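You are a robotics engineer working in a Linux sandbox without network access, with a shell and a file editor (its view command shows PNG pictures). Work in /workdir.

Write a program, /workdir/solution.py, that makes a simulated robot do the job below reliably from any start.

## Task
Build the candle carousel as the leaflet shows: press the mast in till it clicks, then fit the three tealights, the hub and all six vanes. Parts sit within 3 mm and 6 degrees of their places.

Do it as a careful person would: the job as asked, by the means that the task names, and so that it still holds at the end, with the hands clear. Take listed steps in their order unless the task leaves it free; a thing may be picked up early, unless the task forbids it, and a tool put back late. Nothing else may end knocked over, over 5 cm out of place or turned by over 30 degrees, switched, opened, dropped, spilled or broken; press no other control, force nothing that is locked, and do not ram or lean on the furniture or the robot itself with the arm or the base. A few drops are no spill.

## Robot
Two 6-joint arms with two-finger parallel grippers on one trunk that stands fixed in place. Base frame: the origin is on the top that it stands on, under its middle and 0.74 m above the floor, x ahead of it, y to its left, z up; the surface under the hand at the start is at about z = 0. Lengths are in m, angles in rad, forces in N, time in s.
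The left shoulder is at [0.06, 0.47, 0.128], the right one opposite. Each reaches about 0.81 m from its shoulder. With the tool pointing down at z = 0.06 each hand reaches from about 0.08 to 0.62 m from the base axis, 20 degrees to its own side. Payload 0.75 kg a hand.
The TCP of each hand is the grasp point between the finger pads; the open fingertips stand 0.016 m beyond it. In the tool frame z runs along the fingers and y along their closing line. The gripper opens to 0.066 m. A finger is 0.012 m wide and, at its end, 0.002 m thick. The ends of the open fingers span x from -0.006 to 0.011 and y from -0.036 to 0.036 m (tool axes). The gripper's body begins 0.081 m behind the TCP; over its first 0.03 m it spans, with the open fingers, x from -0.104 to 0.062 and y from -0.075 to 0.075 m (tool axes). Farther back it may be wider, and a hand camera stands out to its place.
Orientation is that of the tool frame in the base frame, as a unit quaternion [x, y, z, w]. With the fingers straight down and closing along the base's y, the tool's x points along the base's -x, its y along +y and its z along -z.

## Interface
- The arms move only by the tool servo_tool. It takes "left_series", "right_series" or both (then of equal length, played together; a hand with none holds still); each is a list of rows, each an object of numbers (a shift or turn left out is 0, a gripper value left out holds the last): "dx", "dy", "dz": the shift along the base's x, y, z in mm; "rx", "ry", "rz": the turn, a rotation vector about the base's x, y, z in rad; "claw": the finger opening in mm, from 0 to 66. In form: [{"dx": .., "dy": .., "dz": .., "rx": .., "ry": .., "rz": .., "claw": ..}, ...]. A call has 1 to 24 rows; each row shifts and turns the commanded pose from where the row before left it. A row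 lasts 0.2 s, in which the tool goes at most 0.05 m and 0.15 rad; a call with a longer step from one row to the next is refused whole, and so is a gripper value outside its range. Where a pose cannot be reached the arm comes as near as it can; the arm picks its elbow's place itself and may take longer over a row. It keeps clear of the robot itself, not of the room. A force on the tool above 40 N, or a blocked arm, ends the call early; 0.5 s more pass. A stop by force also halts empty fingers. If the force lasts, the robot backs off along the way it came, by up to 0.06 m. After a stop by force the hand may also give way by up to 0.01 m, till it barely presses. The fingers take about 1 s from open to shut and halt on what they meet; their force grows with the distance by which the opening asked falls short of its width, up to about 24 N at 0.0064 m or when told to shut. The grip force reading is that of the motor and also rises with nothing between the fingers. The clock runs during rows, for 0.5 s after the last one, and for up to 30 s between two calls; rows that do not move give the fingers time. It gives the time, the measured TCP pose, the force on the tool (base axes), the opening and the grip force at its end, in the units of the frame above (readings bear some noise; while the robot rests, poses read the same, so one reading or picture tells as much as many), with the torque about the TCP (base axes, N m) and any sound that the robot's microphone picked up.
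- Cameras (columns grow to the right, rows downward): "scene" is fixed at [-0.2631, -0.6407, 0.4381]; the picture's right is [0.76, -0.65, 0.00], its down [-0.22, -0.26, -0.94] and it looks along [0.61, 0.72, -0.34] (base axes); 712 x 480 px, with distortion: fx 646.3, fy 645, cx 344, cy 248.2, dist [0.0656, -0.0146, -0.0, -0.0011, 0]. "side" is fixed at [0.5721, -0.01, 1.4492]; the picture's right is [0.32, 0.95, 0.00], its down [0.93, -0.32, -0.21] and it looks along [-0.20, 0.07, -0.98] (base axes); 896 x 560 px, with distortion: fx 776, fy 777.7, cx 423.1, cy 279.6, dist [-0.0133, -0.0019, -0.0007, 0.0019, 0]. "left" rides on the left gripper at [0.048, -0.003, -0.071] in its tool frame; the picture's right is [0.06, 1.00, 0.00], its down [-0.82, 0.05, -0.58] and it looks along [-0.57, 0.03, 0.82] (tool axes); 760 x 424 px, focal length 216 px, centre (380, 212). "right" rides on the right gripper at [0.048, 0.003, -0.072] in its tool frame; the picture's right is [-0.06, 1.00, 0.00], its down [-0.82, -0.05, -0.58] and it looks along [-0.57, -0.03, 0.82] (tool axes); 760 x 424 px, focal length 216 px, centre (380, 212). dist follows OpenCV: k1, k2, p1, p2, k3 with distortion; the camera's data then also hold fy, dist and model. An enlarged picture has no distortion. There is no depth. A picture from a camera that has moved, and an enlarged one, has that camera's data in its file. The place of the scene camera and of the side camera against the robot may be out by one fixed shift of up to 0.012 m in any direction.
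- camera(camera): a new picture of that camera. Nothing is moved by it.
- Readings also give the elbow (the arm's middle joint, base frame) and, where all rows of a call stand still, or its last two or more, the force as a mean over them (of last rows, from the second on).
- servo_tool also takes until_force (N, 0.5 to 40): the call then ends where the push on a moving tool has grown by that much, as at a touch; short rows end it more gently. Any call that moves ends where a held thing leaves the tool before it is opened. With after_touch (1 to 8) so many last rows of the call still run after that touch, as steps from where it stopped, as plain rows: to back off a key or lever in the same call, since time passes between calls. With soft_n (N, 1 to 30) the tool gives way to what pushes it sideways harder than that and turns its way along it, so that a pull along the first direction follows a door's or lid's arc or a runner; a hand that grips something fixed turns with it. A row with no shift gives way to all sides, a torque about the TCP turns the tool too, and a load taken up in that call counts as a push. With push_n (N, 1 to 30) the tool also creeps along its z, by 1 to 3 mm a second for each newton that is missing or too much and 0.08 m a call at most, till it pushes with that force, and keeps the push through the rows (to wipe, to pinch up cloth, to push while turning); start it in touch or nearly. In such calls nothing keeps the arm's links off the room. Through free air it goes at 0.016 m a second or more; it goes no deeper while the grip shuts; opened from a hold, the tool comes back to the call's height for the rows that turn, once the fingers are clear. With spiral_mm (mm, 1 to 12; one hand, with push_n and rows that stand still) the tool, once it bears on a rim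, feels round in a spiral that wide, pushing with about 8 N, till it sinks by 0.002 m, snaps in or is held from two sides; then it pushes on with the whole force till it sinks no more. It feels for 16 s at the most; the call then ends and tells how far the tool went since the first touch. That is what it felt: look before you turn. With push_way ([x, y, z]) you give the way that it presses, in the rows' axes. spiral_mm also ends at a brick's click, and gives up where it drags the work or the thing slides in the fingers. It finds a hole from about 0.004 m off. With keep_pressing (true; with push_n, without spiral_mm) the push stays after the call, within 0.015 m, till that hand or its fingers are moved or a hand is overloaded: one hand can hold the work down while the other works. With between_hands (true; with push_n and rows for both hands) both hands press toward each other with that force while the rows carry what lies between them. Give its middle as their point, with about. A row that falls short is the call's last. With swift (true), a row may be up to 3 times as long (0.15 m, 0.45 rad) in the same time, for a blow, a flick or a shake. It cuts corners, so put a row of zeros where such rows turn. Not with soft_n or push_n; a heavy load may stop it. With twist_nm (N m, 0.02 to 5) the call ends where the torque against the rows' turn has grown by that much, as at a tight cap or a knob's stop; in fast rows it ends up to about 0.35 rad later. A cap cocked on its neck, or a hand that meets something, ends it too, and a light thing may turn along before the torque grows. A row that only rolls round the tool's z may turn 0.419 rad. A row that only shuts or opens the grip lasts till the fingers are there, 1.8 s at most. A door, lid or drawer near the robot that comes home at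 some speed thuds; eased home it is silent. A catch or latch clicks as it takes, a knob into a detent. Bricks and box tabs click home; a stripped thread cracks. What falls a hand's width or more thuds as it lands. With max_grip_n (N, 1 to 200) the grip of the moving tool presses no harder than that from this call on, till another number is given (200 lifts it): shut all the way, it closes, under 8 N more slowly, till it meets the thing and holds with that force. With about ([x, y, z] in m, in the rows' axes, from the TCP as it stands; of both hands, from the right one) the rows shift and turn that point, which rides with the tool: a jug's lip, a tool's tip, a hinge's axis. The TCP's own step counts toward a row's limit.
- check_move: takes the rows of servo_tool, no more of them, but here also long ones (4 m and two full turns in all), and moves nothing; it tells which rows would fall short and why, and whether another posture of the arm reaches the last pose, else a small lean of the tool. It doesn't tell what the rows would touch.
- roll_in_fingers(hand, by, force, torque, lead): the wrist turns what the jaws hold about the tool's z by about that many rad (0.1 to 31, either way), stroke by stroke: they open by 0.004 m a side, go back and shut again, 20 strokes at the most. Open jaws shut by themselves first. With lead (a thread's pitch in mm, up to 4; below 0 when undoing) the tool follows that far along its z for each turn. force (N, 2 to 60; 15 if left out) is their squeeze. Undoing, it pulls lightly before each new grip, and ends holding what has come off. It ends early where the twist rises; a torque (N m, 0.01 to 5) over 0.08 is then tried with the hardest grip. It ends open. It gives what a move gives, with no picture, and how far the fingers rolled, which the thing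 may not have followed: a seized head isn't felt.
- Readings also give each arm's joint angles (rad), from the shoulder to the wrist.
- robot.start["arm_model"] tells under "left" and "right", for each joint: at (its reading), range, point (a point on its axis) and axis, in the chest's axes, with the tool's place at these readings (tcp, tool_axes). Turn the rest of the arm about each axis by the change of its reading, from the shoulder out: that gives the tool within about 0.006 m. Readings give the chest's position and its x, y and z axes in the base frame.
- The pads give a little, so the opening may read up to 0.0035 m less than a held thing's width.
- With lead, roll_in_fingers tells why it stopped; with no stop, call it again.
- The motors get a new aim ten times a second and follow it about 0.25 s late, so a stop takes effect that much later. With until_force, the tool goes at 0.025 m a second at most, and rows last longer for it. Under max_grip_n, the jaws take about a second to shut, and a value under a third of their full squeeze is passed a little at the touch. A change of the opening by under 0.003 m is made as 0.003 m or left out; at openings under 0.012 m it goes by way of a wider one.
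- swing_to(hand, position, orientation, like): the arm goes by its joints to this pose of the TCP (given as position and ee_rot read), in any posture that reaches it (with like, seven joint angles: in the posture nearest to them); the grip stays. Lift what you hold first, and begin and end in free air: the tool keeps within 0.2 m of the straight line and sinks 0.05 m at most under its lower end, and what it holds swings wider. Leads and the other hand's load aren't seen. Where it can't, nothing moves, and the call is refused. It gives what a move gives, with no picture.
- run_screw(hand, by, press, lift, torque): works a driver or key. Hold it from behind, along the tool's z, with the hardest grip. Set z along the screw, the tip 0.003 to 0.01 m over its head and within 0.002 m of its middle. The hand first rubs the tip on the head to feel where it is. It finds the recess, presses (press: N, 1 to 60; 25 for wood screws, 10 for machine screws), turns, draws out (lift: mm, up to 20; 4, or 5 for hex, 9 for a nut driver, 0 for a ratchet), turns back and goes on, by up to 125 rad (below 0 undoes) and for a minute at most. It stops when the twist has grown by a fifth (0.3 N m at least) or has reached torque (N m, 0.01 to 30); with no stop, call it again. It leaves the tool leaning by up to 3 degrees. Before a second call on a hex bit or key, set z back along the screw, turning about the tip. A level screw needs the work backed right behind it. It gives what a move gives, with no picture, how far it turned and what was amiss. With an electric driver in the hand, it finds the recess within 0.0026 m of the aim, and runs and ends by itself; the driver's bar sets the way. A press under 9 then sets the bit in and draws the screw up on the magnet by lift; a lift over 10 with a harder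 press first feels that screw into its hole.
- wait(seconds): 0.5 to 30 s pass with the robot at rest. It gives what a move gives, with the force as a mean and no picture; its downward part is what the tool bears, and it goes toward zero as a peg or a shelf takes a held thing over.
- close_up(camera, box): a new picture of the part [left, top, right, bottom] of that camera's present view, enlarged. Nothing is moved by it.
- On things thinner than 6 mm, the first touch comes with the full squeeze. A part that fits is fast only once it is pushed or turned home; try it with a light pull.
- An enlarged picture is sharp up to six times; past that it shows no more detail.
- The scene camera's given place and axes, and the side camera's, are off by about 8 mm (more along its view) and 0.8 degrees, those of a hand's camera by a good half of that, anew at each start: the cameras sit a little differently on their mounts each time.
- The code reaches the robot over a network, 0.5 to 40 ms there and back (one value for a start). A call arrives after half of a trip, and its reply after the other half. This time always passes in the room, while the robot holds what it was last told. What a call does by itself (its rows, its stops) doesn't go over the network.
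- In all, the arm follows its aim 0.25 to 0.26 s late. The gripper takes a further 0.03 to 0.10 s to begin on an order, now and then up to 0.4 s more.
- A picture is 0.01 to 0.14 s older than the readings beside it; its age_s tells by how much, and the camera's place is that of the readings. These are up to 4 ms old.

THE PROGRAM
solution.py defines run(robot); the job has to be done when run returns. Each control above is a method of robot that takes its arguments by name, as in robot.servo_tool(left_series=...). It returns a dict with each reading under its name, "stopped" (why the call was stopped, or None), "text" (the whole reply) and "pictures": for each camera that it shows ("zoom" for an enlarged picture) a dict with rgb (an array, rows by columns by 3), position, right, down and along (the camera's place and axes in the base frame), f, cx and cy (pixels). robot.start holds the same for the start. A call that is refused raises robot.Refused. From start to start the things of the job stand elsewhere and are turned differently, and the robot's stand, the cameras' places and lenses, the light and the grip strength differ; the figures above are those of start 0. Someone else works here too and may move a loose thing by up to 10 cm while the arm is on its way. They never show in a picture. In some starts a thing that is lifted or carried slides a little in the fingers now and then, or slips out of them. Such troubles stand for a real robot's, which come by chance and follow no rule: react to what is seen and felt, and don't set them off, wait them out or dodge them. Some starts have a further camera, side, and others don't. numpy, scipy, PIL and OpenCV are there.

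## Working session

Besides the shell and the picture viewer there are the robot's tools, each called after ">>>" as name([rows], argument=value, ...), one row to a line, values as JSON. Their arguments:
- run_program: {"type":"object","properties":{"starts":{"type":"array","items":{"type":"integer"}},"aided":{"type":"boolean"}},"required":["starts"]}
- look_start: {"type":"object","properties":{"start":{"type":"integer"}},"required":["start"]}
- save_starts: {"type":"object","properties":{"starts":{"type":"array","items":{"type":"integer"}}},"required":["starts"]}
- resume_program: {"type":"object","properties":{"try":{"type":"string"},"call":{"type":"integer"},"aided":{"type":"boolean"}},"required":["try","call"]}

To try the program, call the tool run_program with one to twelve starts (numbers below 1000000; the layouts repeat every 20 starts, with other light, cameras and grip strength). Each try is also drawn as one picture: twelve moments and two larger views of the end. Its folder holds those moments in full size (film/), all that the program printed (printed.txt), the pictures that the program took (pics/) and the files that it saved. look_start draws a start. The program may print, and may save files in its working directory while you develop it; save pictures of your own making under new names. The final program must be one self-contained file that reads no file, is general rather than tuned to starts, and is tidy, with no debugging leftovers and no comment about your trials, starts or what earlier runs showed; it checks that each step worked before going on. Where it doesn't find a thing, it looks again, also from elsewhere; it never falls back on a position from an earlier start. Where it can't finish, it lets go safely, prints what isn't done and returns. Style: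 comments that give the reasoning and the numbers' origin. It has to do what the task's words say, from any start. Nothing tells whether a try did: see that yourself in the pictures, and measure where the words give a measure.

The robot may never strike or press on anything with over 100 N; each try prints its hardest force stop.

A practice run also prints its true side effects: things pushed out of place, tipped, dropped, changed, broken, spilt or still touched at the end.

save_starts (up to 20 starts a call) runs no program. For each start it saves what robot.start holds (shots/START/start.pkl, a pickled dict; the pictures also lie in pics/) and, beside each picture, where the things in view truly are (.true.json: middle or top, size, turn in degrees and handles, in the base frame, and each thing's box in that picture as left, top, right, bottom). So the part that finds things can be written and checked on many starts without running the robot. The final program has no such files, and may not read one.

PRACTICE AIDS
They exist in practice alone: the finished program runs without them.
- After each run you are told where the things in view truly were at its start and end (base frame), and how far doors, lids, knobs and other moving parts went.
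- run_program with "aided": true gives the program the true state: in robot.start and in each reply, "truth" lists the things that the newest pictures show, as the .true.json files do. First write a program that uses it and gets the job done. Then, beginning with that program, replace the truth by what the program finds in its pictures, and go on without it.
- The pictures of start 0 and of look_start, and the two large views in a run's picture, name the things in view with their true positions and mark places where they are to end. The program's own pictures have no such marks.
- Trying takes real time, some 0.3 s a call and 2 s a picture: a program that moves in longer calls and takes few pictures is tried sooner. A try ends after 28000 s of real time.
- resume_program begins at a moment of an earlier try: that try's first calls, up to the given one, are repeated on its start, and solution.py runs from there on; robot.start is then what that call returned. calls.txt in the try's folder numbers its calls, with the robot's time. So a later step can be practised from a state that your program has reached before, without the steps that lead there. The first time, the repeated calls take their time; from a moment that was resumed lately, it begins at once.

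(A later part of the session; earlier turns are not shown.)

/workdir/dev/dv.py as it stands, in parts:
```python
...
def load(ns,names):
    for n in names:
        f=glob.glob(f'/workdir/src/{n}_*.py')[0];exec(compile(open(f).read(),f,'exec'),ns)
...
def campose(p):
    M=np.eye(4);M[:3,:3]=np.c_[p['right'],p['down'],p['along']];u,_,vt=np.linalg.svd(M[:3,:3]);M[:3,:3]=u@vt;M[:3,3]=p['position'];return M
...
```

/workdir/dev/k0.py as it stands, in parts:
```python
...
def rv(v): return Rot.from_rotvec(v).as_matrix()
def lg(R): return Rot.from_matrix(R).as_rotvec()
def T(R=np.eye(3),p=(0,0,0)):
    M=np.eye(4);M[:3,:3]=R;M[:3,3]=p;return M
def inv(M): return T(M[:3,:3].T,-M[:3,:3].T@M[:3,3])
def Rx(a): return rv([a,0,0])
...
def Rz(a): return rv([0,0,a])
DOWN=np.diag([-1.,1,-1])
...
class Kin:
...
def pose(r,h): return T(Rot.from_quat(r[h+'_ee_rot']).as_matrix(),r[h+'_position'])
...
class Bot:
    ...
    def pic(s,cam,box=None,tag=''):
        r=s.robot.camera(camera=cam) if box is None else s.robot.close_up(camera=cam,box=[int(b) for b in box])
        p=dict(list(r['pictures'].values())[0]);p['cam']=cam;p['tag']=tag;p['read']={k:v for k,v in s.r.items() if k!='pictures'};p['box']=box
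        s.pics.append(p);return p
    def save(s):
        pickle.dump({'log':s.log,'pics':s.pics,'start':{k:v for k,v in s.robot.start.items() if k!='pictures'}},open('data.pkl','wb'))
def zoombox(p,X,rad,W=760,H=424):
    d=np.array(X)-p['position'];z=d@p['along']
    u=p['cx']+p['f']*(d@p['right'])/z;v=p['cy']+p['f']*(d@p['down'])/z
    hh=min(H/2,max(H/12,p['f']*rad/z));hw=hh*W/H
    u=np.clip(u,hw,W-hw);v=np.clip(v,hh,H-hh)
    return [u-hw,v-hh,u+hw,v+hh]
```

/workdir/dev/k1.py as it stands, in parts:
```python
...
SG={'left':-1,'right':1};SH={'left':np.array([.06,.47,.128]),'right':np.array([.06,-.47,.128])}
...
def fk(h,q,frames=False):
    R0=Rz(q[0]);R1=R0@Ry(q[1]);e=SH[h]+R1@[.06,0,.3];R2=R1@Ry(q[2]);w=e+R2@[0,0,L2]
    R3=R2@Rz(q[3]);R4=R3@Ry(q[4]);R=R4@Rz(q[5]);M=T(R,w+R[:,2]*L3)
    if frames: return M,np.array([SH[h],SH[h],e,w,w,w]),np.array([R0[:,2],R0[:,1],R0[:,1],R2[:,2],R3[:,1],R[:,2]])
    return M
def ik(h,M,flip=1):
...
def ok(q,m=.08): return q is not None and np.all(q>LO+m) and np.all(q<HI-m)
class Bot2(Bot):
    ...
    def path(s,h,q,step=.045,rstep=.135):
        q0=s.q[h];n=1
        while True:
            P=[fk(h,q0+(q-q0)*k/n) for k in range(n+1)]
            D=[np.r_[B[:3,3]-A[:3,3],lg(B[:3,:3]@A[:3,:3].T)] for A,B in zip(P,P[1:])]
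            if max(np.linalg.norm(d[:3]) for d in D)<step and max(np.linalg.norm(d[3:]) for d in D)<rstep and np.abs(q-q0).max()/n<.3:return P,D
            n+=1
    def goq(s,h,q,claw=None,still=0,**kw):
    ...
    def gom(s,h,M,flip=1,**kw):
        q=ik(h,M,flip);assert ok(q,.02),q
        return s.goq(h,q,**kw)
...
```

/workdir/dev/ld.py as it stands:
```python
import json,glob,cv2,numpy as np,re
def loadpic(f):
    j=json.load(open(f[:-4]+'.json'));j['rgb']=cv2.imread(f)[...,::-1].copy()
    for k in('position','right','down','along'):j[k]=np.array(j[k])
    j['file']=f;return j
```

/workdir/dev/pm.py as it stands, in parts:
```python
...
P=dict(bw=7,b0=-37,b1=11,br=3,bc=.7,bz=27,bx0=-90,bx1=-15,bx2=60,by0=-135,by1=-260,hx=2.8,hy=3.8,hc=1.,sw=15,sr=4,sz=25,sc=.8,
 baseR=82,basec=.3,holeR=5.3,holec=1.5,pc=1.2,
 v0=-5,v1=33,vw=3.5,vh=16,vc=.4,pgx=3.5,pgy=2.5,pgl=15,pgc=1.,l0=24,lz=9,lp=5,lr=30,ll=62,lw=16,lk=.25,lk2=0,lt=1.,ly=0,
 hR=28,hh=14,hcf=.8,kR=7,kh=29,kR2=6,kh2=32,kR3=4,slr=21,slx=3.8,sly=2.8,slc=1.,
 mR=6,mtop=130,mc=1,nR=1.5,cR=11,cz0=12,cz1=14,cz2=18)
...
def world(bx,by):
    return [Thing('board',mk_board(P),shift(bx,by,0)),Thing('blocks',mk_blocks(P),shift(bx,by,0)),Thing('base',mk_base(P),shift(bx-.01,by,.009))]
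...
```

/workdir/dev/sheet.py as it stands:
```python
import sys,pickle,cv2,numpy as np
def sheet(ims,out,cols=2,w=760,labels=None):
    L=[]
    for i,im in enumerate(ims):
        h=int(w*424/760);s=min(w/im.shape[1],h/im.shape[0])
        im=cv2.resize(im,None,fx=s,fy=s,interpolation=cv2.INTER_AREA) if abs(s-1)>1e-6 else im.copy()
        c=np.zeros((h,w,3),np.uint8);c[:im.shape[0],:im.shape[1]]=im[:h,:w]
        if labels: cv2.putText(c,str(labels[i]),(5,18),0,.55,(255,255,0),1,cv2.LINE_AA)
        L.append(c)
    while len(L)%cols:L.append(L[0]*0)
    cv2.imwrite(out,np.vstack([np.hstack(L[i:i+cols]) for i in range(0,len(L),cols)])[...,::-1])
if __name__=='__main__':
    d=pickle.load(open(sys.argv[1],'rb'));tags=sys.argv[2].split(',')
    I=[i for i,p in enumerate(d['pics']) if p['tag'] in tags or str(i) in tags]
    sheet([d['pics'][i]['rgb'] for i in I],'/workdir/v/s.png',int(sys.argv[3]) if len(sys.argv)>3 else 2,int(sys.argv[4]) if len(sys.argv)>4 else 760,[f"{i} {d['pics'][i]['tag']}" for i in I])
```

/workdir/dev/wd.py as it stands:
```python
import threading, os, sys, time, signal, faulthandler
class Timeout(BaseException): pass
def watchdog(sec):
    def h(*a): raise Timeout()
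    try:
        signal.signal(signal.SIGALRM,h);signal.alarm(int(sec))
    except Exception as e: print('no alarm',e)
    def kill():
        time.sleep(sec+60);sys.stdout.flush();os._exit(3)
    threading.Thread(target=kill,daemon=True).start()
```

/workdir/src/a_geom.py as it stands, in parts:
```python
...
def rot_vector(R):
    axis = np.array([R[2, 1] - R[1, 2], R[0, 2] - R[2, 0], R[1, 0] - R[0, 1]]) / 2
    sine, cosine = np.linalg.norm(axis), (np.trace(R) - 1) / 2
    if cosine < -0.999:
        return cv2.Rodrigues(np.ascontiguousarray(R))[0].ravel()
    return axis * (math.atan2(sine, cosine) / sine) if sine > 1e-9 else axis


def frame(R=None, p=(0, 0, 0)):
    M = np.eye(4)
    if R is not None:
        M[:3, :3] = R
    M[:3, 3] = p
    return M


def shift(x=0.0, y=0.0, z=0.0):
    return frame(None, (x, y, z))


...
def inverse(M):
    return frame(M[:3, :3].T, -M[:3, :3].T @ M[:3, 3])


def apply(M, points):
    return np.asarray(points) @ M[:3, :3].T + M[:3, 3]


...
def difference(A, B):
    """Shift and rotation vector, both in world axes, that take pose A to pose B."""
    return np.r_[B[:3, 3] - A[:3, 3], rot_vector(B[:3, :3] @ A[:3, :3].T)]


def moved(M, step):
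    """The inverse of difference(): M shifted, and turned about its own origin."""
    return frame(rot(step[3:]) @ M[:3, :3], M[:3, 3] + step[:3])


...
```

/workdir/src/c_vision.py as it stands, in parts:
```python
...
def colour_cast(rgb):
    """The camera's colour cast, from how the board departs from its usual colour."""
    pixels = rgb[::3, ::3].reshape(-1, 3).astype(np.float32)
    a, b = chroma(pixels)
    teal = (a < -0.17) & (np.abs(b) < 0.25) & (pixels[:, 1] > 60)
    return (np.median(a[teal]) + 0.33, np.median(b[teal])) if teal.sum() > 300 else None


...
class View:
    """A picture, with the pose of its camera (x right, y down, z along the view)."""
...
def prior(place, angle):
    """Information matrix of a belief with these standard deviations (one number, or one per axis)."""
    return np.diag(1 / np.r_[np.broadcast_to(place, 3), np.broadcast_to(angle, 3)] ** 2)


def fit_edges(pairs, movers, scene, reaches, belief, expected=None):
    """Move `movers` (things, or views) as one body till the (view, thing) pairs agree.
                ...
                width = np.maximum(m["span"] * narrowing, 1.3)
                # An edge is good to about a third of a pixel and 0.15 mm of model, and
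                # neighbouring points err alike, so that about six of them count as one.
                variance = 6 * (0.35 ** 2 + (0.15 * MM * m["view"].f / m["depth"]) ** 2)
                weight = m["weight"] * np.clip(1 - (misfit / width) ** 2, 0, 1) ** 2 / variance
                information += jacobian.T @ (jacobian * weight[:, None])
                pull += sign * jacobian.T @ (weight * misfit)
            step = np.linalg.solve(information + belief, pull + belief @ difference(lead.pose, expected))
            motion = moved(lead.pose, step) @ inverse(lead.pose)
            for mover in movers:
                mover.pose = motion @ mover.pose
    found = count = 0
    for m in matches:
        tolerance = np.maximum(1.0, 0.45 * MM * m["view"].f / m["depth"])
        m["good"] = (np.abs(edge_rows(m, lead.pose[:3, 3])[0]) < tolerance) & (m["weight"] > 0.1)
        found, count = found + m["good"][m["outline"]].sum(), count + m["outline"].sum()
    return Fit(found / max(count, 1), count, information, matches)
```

View /workdir/v/s.png

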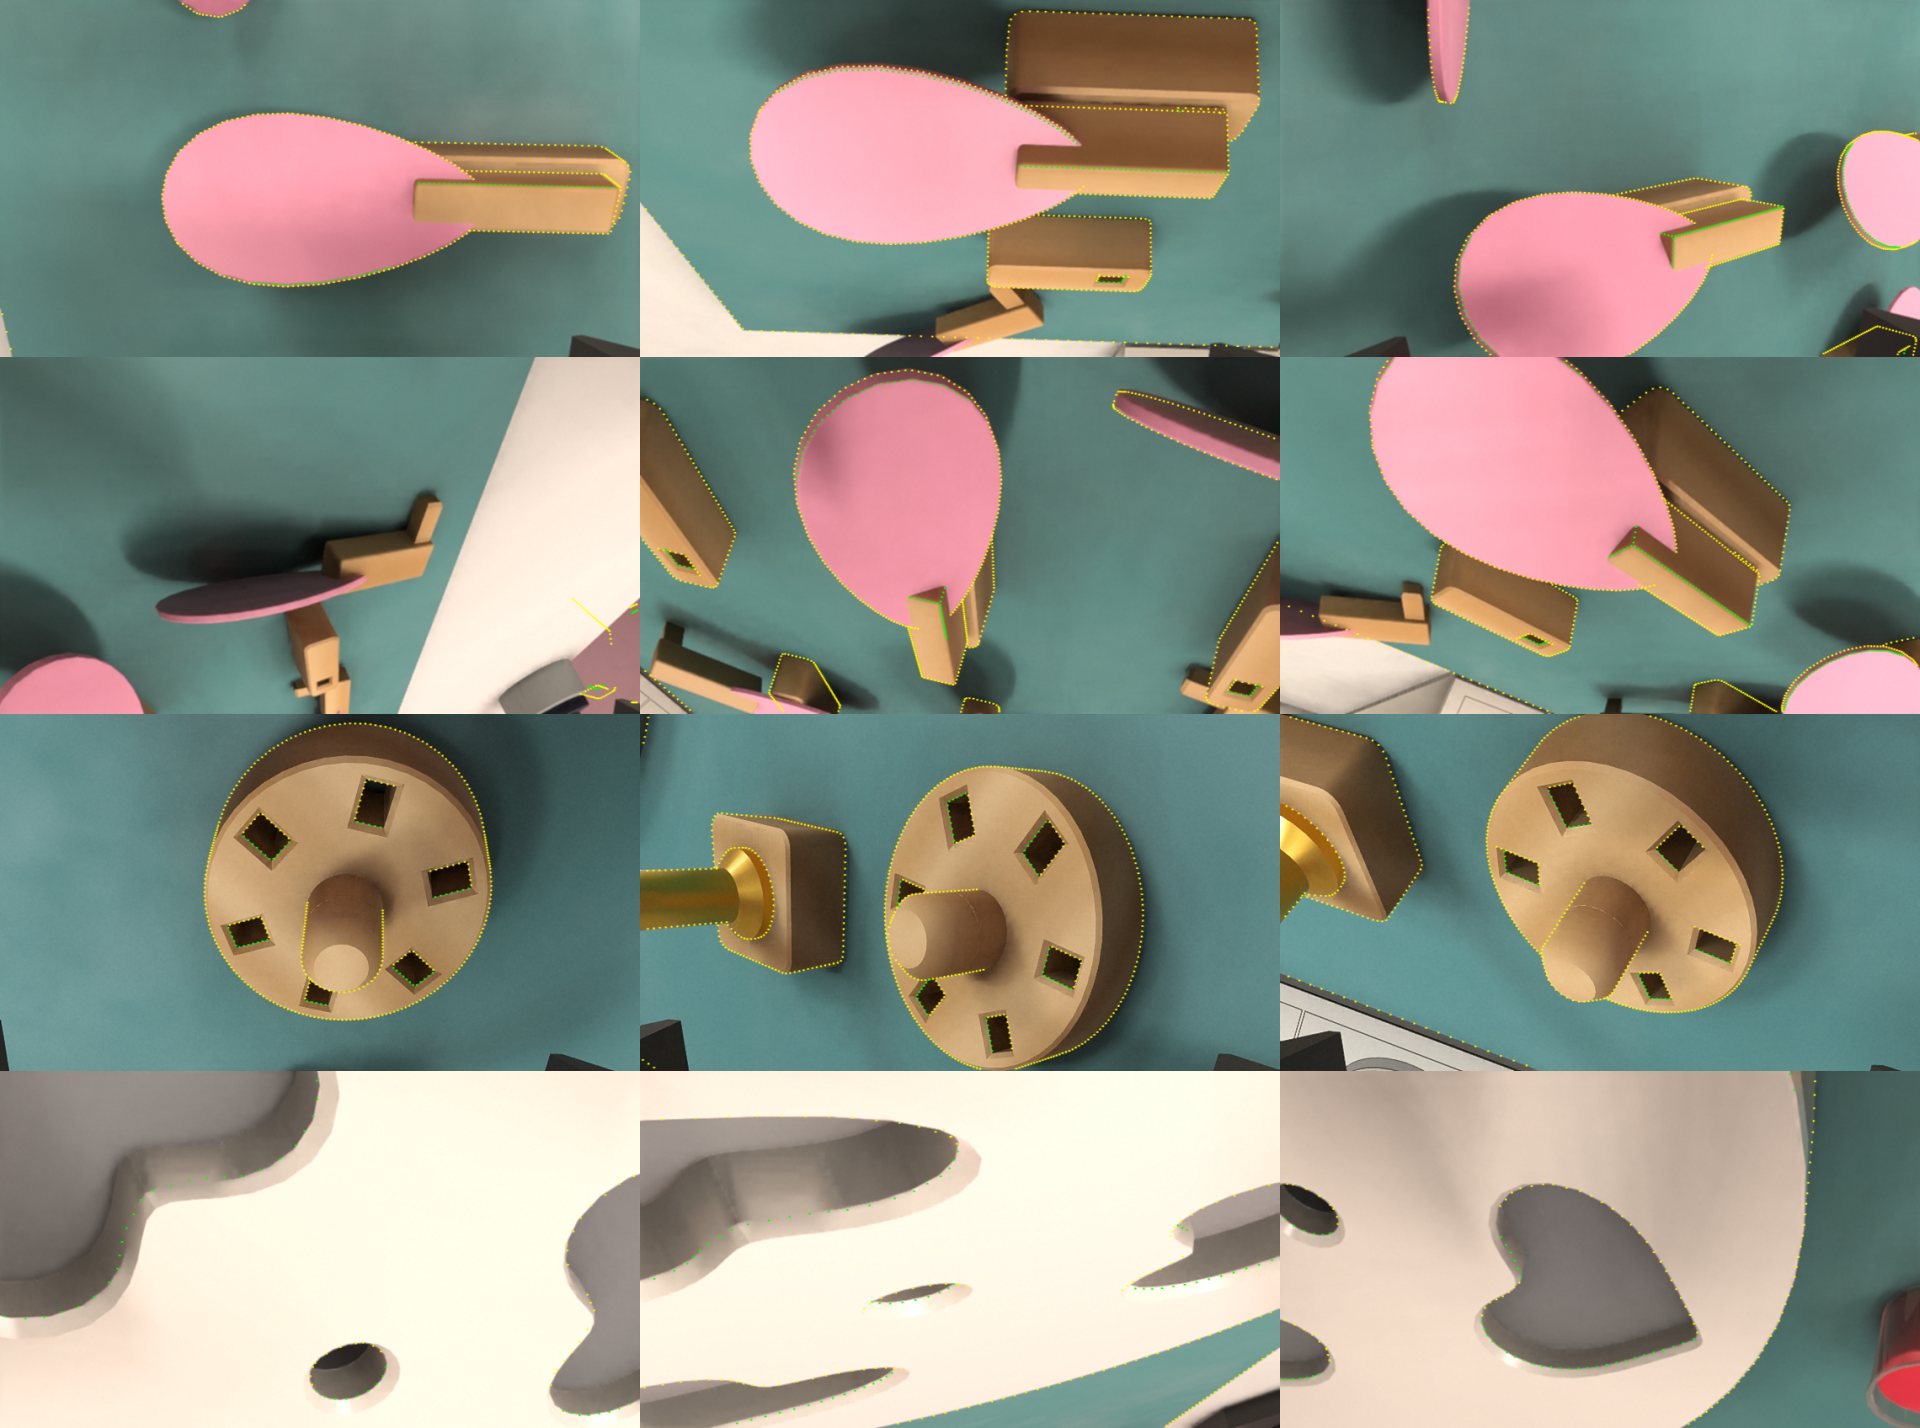

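```bash
cd /workdir; cat > dev/t7.py <<'E'
from pm import *
import k1
P.update(pickle.load(open('v/P2.pkl','rb')));P.update(bw=6.95,b0=-37,b1=11,br=3,bc=.8,bz=26,bx0=-90,bx1=-15,bx2=60,by0=-135,by1=-260,hx=2.8,hy=3.8,hc=1.2,sw=16,sr=3,sz=27,sc=.8,baseR=82.1)
pickle.dump(P,open('v/P3.pkl','wb'))
for i in (0,1,4,14):
    d=pickle.load(open(f'shots/{i}/start.pkl','rb'))
    for h in('left','right'):
        M=inverse(k1.pose(d,h))@campose(d['pictures'][h]);print(i,h,M[:3,3]*1e3,rot_vector(M[:3,:3])/DEG, 'fk',difference(k1.fk(h,np.array(d['arm_model'][h]['at'])[k1.J]*[k1.SG[h],1,1,k1.SG[h],1,k1.SG[h]]),k1.Kin(d,h).M)*1e3)
out={}
for run,bx,by in(('005_start14',.323,-.07),('005_start3',.373,.03)):
  sc=world(bx,by)
  for h in('right','left'):
    L=[]
    for f in sorted(glob.glob(f'runs/{run}/pics/*{h}.png')):
        p=loadpic(f);v=View(p,campose(p),colour_cast(p['rgb']));M0=v.pose.copy()
        fit_edges([(v,t) for t in sc[::2]],[v],sc,(30,30,20,10),prior(.01,.05))
        r=fit_edges([(v,t) for t in sc],[v],sc,(8,5,3,2,2,1),prior(.02,.1),M0)
        L.append((f,M0,v.pose,r.information,r.share))
    out[run,h]=L;print(run,h,np.round([l[4] for l in L],2))
pickle.dump(out,open('v/loc.pkl','wb'))
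E
python3 dev/t7.py
```

```text
0 left [ 46.404  -3.509 -71.669] [-28.137 -26.344  83.677] fk [-0.29   0.272  0.067 -0.037 -0.827  0.902]
0 right [ 47.952   3.028 -71.358] [-26.804 -28.461  90.351] fk [-0.159 -0.301  0.181 -0.019 -0.723 -0.701]
1 left [ 48.559  -2.339 -71.758] [-28.122 -26.523  83.498] fk [-0.091  0.35   0.325 -0.172 -0.867  0.698]
1 right [ 46.949   2.856 -71.46 ] [-26.852 -28.592  90.146] fk [-0.325 -0.169 -0.075 -0.005 -0.914 -0.765]
4 left [ 46.898  -3.767 -72.092] [-28.116 -26.413  83.644] fk [-0.195  0.34   0.201  0.126 -0.804  0.717]
4 right [ 48.094   3.272 -71.257] [-26.839 -28.528  90.351] fk [-0.202 -0.341 -0.014 -0.178 -0.796 -0.738]
14 left [ 46.503  -2.513 -71.772] [-28.132 -26.388  83.72 ] fk [-0.139  0.351  0.177 -0.055 -0.801  0.881]
14 right [ 47.696   2.765 -71.257] [-26.891 -28.591  90.238] fk [-0.315 -0.155  0.054 -0.119 -0.812 -0.738]
005_start14 right [0.25 0.28 0.06 0.04 0.04 0.04 0.1  0.05 0.06 0.04 0.01 0.04 0.02 0.06 0.06 0.51 0.1  0.05 0.06 0.2  0.08 0.08 0.09 0.02 0.07 0.17 0.05 0.23 0.07 0.12 0.12 0.05 0.17]
005_start14 left [0.05 0.04 0.1  0.13 0.13 0.06 0.11 0.08 0.09 0.31 0.13 0.04 0.13 0.15 0.03 0.19 0.18 0.1  0.35 0.15 0.11]
005_start3 right [0.07 0.07 0.12 0.07 0.1  0.21 0.02 0.07 0.2  0.19 0.   0.04 0.14 0.41 0.04 0.11 0.04 0.02 0.25 0.04 0.14]
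005_start3 left [0.15]
```

```bash
cd /workdir; python3 - <<'E'
s=open('src/c_vision.py').read()
s=s.replace("""            motion = moved(lead.pose, step) @ inverse(lead.pose)
""","""            pivot = lead.pose[:3, 3]
            motion = frame(rot(step[3:]), pivot + step[:3]) @ shift(*-pivot)
""")
open('src/c_vision.py','w').write(s)
E
python3 dev/t7.py | tail -4
cat > dev/t8.py <<'E'
from pm import *
import k1
from scipy.optimize import least_squares
out=pickle.load(open('v/loc.pkl','rb'))
MOUNT={'right':frame(rot(np.array([-26.85,-28.55,90.3])*DEG),[.048,.003,-.0715]),'left':frame(rot(np.array([-28.13,-26.4,83.65])*DEG),[.048,-.003,-.0715])}
def grav(h,q):
    M,pt,ax=k1.fk(h,q,True)
    ms=[(0.8,(pt[1]+pt[2]*2)/3,1),(0.7,(pt[2]+pt[3])/2,2),(0.9,apply(M,[-.01,0,-.11]),5)]
    return np.array([sum(ax[j]@np.cross(c-pt[j],[0,0,-9.81*m]) for m,c,last in ms if last>=j) for j in range(6)])
for key,L in out.items():
    if len(L)<5:continue
    h=key[1];D=[];prev=None
    for f,M0,M,I,sh in L:
        q=k1.ik(h,M0@inverse(MOUNT[h]))
        if q is None:continue
        s=np.zeros(6) if prev is None else np.sign(q-prev)*(np.abs(q-prev)>.01);prev=q
        if sh>.45 and q[4]>0:
            C=np.linalg.inv(I+np.eye(6))+np.diag([.2e-3]*3+[.03*DEG]*3)**2
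            D.append((q,M,np.linalg.cholesky(np.linalg.inv(C)).T,grav(h,q),s,f[-13:]))
    def res(x,use,raw=False):
        x=x*use;R=[]
        for q,M,W,g,s,f in D:
            qq=q+x[:6]+x[6:12]*g+x[12:18]*s+x[18:24]*np.tanh(g/.05)+x[36:42]*np.sin(q)+x[42:48]*np.cos(q)+x[48:54]*q
            F=frame(rot(x[33:36]),x[30:33]+k1.SH[h])@shift(*-k1.SH[h])@k1.fk(h,qq)@MOUNT[h]@frame(rot(x[27:30]),x[24:27])
            e=difference(F,M);R.append(e if raw else W@e)
        return np.array(R) if raw else np.r_[np.concatenate(R),x/.05]
    print('==',key,len(D))
    for name,idx in [('off',[0,4]),('off+grav',[0,1,4]),('+dir',[0,1,2,4]),('+gsign',[0,1,3,4]),('dir+gsign',[0,1,2,3,4]),('+base',[0,1,4,5]),('+sin',[0,1,4,6,7]),('+gain',[0,1,4,8]),('all',range(9))]:
        use=np.zeros((9,6));use[list(idx)]=1;use=use.ravel()
        r=least_squares(res,np.zeros(54),args=(use,),loss='soft_l1',f_scale=2,max_nfev=12)
        e=res(r.x,use,True);print(name,round(r.cost),'med err',np.median(np.linalg.norm(e[:,:3],axis=1))*1e3,np.median(np.linalg.norm(e[:,3:],axis=1))/DEG)
        if name in('dir+gsign','all'):print((r.x*use).reshape(9,6)[list(idx)]*1e3)
E
python3 dev/t8.py
```

```text
005_start14 right [0.86 0.79 0.48 0.23 0.75 0.81 0.71 0.91 0.74 0.13 0.42 0.75 0.72 0.66 0.85 0.85 0.77 0.77 0.19 0.82 0.82 0.81 0.92 0.41 0.68 0.71 0.74 0.8  0.63 0.7  0.7  0.77 0.71]
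005_start14 left [0.78 0.19 0.77 0.79 0.5  0.46 0.79 0.75 0.52 0.72 0.74 0.79 0.79 0.86 0.61 0.7  0.76 0.84 0.77 0.79 0.76]
005_start3 right [0.73 0.74 0.56 0.69 0.74 0.74 0.85 0.68 0.81 0.59 0.18 0.75 0.79 0.84 0.85 0.81 0.56 0.77 0.88 0.68 0.51]
005_start3 left [0.84]
== ('005_start14', 'right') 28
off 1666 med err 6.079403478588994 0.6298180458637129
off+grav 4080 med err 11.281139651664802 2.244107168538435
+dir 2105 med err 5.081296982597008 1.0364360515447493
+gsign 1255 med err 3.3902817718013867 0.4339673242841863
dir+gsign 1576 med err 4.429747408504359 0.8197266592083863
[[-23.504   6.447   0.291  42.329  25.154 -26.874]
 [  0.     -1.412   0.029  -1.706   0.171  -0.29 ]
 [ -1.39   -0.557  -1.694   0.578   0.292  -0.389]
 [  0.      6.447   0.291  -1.52   -0.797  -4.26 ]
 [  2.429   0.091  -1.909   6.303  13.759 -23.285]]
+base 615 med err 1.7945377855539137 0.24261208912417628
+sin 3020 med err 8.607811677661717 1.7800681169979278
+gain 1217 med err 3.310332597814418 0.47860523472603994
all 621 med err 1.1739347308414605 0.2326306011471442
[[ -0.741   1.221   0.828  23.493   6.987 -16.442]
 [ -0.      0.11    1.177  -0.37   -0.065  -0.213]
 [ -0.244  -0.153  -0.623  -0.095   0.901  -0.056]
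 [  0.      1.221   0.828   1.381   1.579  -3.474]
 [  2.518  -1.819   0.39    3.081   9.056 -13.861]
 [ 10.296  -5.328   3.829   8.513   7.347  -0.737]
 [ -0.957  -0.512  -1.328   1.031   6.238   1.129]
 [  0.152   0.381  -0.849  22.112   0.988  -3.169]
 [ -1.414  -0.479   2.337   1.161   9.905  -1.414]]
== ('005_start14', 'left') 19
off 370 med err 2.2228248060638323 0.3110975976398396
off+grav 1092 med err 2.8706694878076955 0.48767427305188166
+dir 3664 med err 5.56606667535074 2.187592251906297
+gsign 3474 med err 4.871735274321267 2.0961758678081193
dir+gsign 2525 med err 4.7836009334659195 1.170342984404781
[[ 16.392  -0.265   1.401   4.697  11.504 -13.473]
 [  0.      1.433   4.412  -1.349   0.456  -0.044]
 [ -2.585  -0.517   0.802   0.97    0.078   1.162]
 [  0.     -0.265   1.401  -6.342   0.461  -0.569]
 [  3.624   1.781  -5.892   2.807   8.896 -10.423]]
+base 2433 med err 4.867835711651024 1.5414103521452318
+sin 3486 med err 5.1128078354224025 2.074208674953009
+gain 3164 med err 4.7019512035429 1.9717871284647628
all 1367 med err 3.261474362300291 0.8231617326069386
[[  8.083   0.485   0.801   0.447   7.973 -16.403]
 [  0.      0.376   2.811  -0.533   0.406  -0.036]
 [ -0.994  -0.634   2.579   0.339  -1.882   1.193]
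 [  0.      0.485   0.801  -2.056   0.376  -0.44 ]
 [  3.112  -2.043   0.726   0.478  11.483 -12.163]
 [ -6.086  -8.395   3.553  -0.376   0.968   8.083]
 [ -7.775  -0.409  -0.072   0.749   7.274  -0.055]
 [  2.684   0.503   1.554   1.271   0.951  -4.053]
 [-10.052  -0.407  -0.738   1.025  11.467  -4.445]]
== ('005_start3', 'right') 20
off 427 med err 2.1763683932582025 0.2964644835590589
off+grav 482 med err 2.348183902309211 0.35930900871994614
+dir 517 med err 2.726284544892325 0.37642099920496225
+gsign 548 med err 2.602097786643685 0.49105870329138757
dir+gsign 800 med err 3.217759163360052 0.5950148003089697
[[ 16.36   -0.196  -0.133 -22.863 -14.355 -12.036]
 [  0.     -0.076  -1.574   2.743   0.426  -0.185]
 [  1.538   1.335   0.928   1.133   1.151  -1.112]
 [ -0.     -0.196  -0.133   4.547   4.491  -3.05 ]
 [ -2.316  -2.382   0.624  -7.905  11.053  -6.813]]
+base 963 med err 2.6079754391159704 0.5051530243353103
+sin 596 med err 2.7408910216292317 0.44196854574729066
+gain 320 med err 1.4481946524649214 0.28655236908326237
all 572 med err 1.816770910888837 0.35619666714004256
[[  4.47   -0.283  -0.666 -12.404  -3.604  -6.135]
 [ -0.      0.195  -3.115   0.85    0.008  -0.128]
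 [  0.483   0.43    0.285   0.666   1.188   0.479]
 [ -0.     -0.283  -0.666   0.48    1.554  -2.152]
 [ -1.134  -0.548  -1.089  -3.698   4.19   -4.49 ]
 [ -2.268  -0.647  -3.22   -3.597  -3.433   4.471]
 [  3.277   0.294   0.283  -2.429  -3.447  -1.941]
 [  2.574   0.036  -1.477 -11.054   0.181  -1.587]
 [  4.029   0.244   0.65   -2.693  -5.885  -5.302]]
```

```bash
cd /workdir; python3 - <<'E'
s=open('dev/t8.py').read()
a=s.index("    print('==',key")
s=s[:a]+'''    print('==',key,len(D))
    x0=np.zeros(54);al=np.ones(54)
    for it in range(3):
        r0=res(x0,al);Jm=np.array([(res(x0+1e-6*e,al)-r0)/1e-6 for e in np.eye(54)]).T
        I=list(range(6))+list(range(24,30));x0[I]-=np.linalg.lstsq(Jm[:,I],r0,rcond=None)[0]
    r0=res(x0,al)-Jm@x0;n=len(D)
    for name,idx in [('off',[0,4]),('off+grav',[0,1,4]),('+dir',[0,1,2,4]),('+gsign',[0,1,3,4]),('dir+gsign',[0,1,2,3,4]),('+base',[0,1,4,5]),('base+gsign',[0,1,3,4,5]),('base+dir',[0,1,2,4,5]),('+sin',[0,1,4,6,7]),('+gain',[0,1,4,8]),('all',range(9))]:
        use=np.zeros((9,6),bool);use[list(idx)]=1;use=use.ravel();w=np.ones(len(r0))
        for it in range(20):
            x=np.zeros(54);x[use]=-np.linalg.lstsq(Jm[:,use]*w[:,None],r0*w,rcond=None)[0];r=r0+Jm@x
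            c=(r[:6*n].reshape(n,6)**2).mean(1);w[:6*n]=np.repeat(1/np.sqrt(1+c/4),6)
        e=res(x,al,True);print(name,'chi',np.median(c).round(2),'med err',(np.median(np.linalg.norm(e[:,:3],axis=1))*1e3).round(2),(np.median(np.linalg.norm(e[:,3:],axis=1))/DEG).round(2))
        if name in('base+gsign','all'):print(x.reshape(9,6)[list(idx)]*1e3)
'''
open('dev/t8.py','w').write(s)
E
python3 dev/t8.py
```

```text
== ('005_start14', 'right') 28
off chi 27.62 med err 2.66 0.38
off+grav chi 20.67 med err 2.11 0.39
+dir chi 22.81 med err 2.17 0.38
+gsign chi 23.3 med err 2.12 0.41
dir+gsign chi 19.42 med err 2.21 0.39
+base chi 1.05 med err 0.58 0.12
base+gsign chi 1.03 med err 0.57 0.11
[[ -6.31   -3.698   4.914  50.508  36.591 -21.935]
 [  0.      0.207  -1.585  -0.81   -2.14   11.364]
 [  0.     -3.698   4.914  -0.216   0.154  -1.249]
 [  2.431  -1.397   0.298   5.025  10.701 -19.43 ]
 [  9.097  -3.119   0.401  -0.227   5.441  -6.31 ]]
base+dir chi 0.9 med err 0.56 0.11
+sin chi 19.18 med err 2.01 0.35
+gain chi 17.38 med err 2.17 0.39
all chi 0.69 med err 0.55 0.1
[[ -5.164  -4.571  21.106  56.607  30.033 -21.863]
 [ -0.      2.211  -2.732  -9.531  -3.741  -2.12 ]
 [  0.083  -0.33    0.15    0.126   0.093  -0.134]
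 [ -0.     -4.571  21.106  -0.474   0.547  -0.066]
 [  2.379  -1.409   0.252   5.272  10.391 -19.556]
 [  9.467  -3.106   0.197  -0.053   4.392  -5.164]
 [ -3.818   7.733   0.771  19.726  -0.569   0.329]
 [ -1.758  -8.339 -19.401  -5.585   4.642  -0.212]
 [  2.229 -18.764 -17.973 -25.849   4.651  -0.064]]
== ('005_start14', 'left') 19
off chi 5.95 med err 2.13 0.24
off+grav chi 6.0 med err 1.94 0.23
+dir chi 5.26 med err 1.87 0.24
+gsign chi 6.24 med err 1.96 0.24
dir+gsign chi 5.84 med err 1.87 0.22
+base chi 0.83 med err 0.74 0.1
base+gsign chi 0.85 med err 0.75 0.09
[[ -1.823  -0.213  -2.662   8.937  48.756 -31.129]
 [ -0.      0.133   0.668  -3.784  -5.563 -28.308]
 [  0.     -0.213  -2.662   0.137   0.355   0.277]
 [  1.723  -1.12    0.353   1.694  18.471 -25.163]
 [  6.97   -0.086  -2.537   2.222  -1.943  -1.823]]
base+dir chi 0.78 med err 0.73 0.1
+sin chi 4.37 med err 1.79 0.22
+gain chi 5.88 med err 1.81 0.24
all chi 0.52 med err 0.58 0.08
[[ -3.873   1.128  29.27    9.545  43.825 -31.414]
 [ -0.      5.694  -8.382 -10.016  -4.438   3.933]
 [ -0.04   -0.091  -0.17    0.094  -0.032  -0.167]
 [  0.      1.128  29.27    0.375   0.556  -1.894]
 [  1.822  -1.3     0.303   1.549  18.574 -25.444]
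 [  7.038  -0.137  -2.553  -0.229  -2.464  -3.873]
 [  1.234  19.296  10.01    2.142   1.916  -0.479]
 [  4.033 -29.58  -27.802  -0.385   2.087   0.981]
 [ -2.87  -53.371 -24.489  -5.084   2.101   0.513]]
== ('005_start3', 'right') 20
off chi 10.57 med err 1.87 0.29
off+grav chi 6.75 med err 1.41 0.26
+dir chi 6.01 med err 1.4 0.28
+gsign chi 7.13 med err 1.42 0.27
dir+gsign chi 5.94 med err 1.39 0.29
+base chi 0.97 med err 0.71 0.14
base+gsign chi 0.97 med err 0.71 0.14
[[  5.122  -2.829  -1.186 -30.066 -27.666 -15.387]
 [  0.      0.15   -0.33   -4.048  -7.584 -32.085]
 [ -0.     -2.829  -1.186   0.055   0.275   0.782]
 [ -0.656  -1.234  -2.039  -4.859   5.791 -14.706]
 [ -6.426   0.841  -1.942  -3.382   4.325   5.122]]
base+dir chi 0.98 med err 0.74 0.13
+sin chi 5.1 med err 1.34 0.26
+gain chi 5.75 med err 1.29 0.26
all chi 0.83 med err 0.73 0.13
[[ -0.526  -2.057   2.443 -31.038 -45.82  -15.676]
 [  0.      0.346  -0.875  -6.187  -8.186 -25.275]
 [ -0.12    0.077  -0.188  -0.183   0.189  -0.031]
 [ -0.     -2.057   2.443   0.259   0.074   0.625]
 [ -0.686  -1.2    -2.163  -4.538   6.081 -14.854]
 [ -6.26    0.865  -2.223  -3.518   4.054  -0.526]
 [-12.987  16.859  -0.269  -5.131   4.256   0.718]
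 [ 10.704  -2.936  -3.527   0.943  12.058   0.611]
 [ 16.595 -17.644  -3.183   4.218   9.202   0.323]]
```

```bash
cd /workdir
cat > solution.py <<'E'
import sys; sys.path.insert(0,'/workdir/dev')
from wd import *
from k1 import *
np.set_printoptions(precision=3,suppress=True,linewidth=170)
def run(robot):
    watchdog(420);b=Bot2(robot)
    try: main(robot,b)
    finally: b.save()
def main(robot,b):
    t0=time.time()
    park={h:ik(h,T(DOWN,[.28,-SG[h]*.42,.28])) for h in SG}
    for h in SG:
        b.gom(h,T(DOWN,b.cmd[h][:3,3]*[1,1,0]+[0,0,.27]));b.goq(h,park[h])
    # wrist self-collision map
    h='right';q0=np.array([.3,0,1.3,0,1.2,0]);b.goq(h,q0)
    def rows_to(qs):
        P=[fk(h,q) for q in qs]
        return [dict(zip(('dx','dy','dz','rx','ry','rz'),map(float,np.r_[(B[:3,3]-A[:3,3])*1000,lg(B[:3,:3]@A[:3,:3].T)]))) for A,B in zip(P,P[1:])]
    for q6 in (0,.5,1,1.3,1.6,1.9,2.2,2.6,3):
        qs=[q0]+[np.r_[q0[:5],q6*k/3] for k in(1,2,3)]+[np.r_[q0[:4],p,q6] for p in np.arange(1.25,2.19,.05)]
        print(q6,robot.check_move(right_series=rows_to(qs))['text'][:130])
    b.goq(h,park[h])
    for h in('right','left'):
        s=-SG[h]
        for (x,y,z,yaw,tx,ty) in [(.3,.25,.2,0,0,0),(.33,.2,.21,80,0,0),(.3,.08,.22,60,25,0),(.25,.12,.2,0,0,-25),(.3,.25,.22,-80,0,10),(.32,.3,.15,-90,-15,0) ,(.27,.32,.14,-40,20,0),(.25,.1,.22,-40,30,-10)]:
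            R=rv(np.radians([-s*tx,ty,0]))@Rz(np.radians(-s*yaw))@DOWN
            q=ik(h,T(R,[x,.03+s*y,z]))
            if not ok(q):print('skip',h,x,y);continue
            b.goq(h,q,still=2);b.pic(h,tag='cal')
        b.goq(h,park[h])
    tip=np.array([.26,-.08,.17])
    b.gom('right',T(DOWN,tip))
    R=Rx(np.radians(-72))@Rz(np.radians(-90))@DOWN
    b.gom('left',T(R,[.26,.09,.19]),still=2)
    def shot(tag):
        p=b.pic('left',tag=tag);M=pose(b.r,'right')
        b.pic('left',zoombox(p,M[:3,3]-M[:3,2]*.03,.06),tag=tag+'z')
        b.pic('right',tag='own')
    for yaw in(0,45,90,135,-45,-90):
        b.gom('right',T(Rz(np.radians(yaw))@DOWN,tip),still=2);shot('g')
    b.gom('right',T(Rz(np.radians(-90))@DOWN,tip),still=6,claw=10);shot('g')
    b.gom('right',T(Rz(np.radians(0))@DOWN,tip),still=2);shot('g')
    b.gom('right',T(Rx(np.radians(45))@Rz(np.radians(90))@DOWN,tip+[0,0,.02]),still=6,claw=66);shot('g')
    b.gom('right',T(Rx(np.radians(45))@Rz(np.radians(30))@DOWN,tip+[0,0,.02]),still=2);shot('g')
    b.gom('right',T(Rx(np.radians(45))@Rz(np.radians(90))@DOWN,tip+[0,0,.02]),still=6,claw=0);shot('g')
    print(robot.check_move(right_series=[{'dy':10.}]*24)['text'],b.r['right_position'],b.r['left_position'])
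    print(time.time()-t0)
E
```

```text
(no output)
```

>>> run_program(starts=[3])

```text
start 3: the program ran to its end; ended at 96 s after 98 calls; force stops 0; side effects: none; picture: runs/006_start3/film.png
truly, at the start (base frame, m): red heart tealight middle [0.15, 0.007, 0.012], turned 154.0 degrees; red heart tealight middle [0.232, 0.376, 0.021], turned 94.0 degrees; red heart tealight middle [0.231, 0.086, 0.021], turned 177.0 degrees; fan hub middle [0.391, 0.353, 0.026], turned 135.0 degrees; petal vane middle [0.186, 0.153, 0.01], turned 77.0 degrees; petal vane middle [0.347, -0.116, 0.019], turned 81.0 degrees; petal vane middle [0.504, -0.011, 0.019], turned -104.0 degrees; petal vane middle [0.235, -0.368, 0.014], turned -161.0 degrees; petal vane middle [0.344, -0.326, 0.019], turned -108.0 degrees; petal vane middle [0.467, -0.297, 0.018], turned -151.0 degrees; brass mast middle [0.443, 0.18, 0.088], turned -90.0 degrees; carousel base middle [0.363, 0.03, 0.019], turned -90.0 degrees; teal work board middle [0.373, 0.03, 0.014], turned -90.0 degrees; candle carousel leaflet middle [0.642, 0.046, 0.133], turned -89.0 degrees
truly, at the end (base frame, m): red heart tealight middle [0.15, 0.007, 0.012], turned 154.0 degrees; red heart tealight middle [0.232, 0.376, 0.021], turned 94.0 degrees; red heart tealight middle [0.231, 0.086, 0.021], turned 177.0 degrees; fan hub middle [0.391, 0.353, 0.026], turned 135.0 degrees; petal vane middle [0.186, 0.153, 0.01], turned 77.0 degrees; petal vane middle [0.347, -0.116, 0.019], turned 81.0 degrees; petal vane middle [0.504, -0.011, 0.019], turned -104.0 degrees; petal vane middle [0.235, -0.368, 0.014], turned -161.0 degrees; petal vane middle [0.344, -0.326, 0.019], turned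 -108.0 degrees; petal vane middle [0.467, -0.297, 0.018], turned -151.0 degrees; brass mast middle [0.443, 0.18, 0.088], turned -90.0 degrees; carousel base middle [0.363, 0.03, 0.019], turned -90.0 degrees; teal work board middle [0.373, 0.03, 0.014], turned -90.0 degrees; candle carousel leaflet middle [0.642, 0.046, 0.133], turned -89.0 degrees
0 every row is in reach
0.5 every row is in reach
1 every row is in reach
1.3 every row is in reach
1.6 every row is in reach
1.9 every row is in reach
2.2 every row is in reach
2.6 every row is in reach
3 every row is in reach
every row is in reach [0.2573, -0.0822, 0.1897] [0.2599, 0.0914, 0.1911]
185.17816066741943
```

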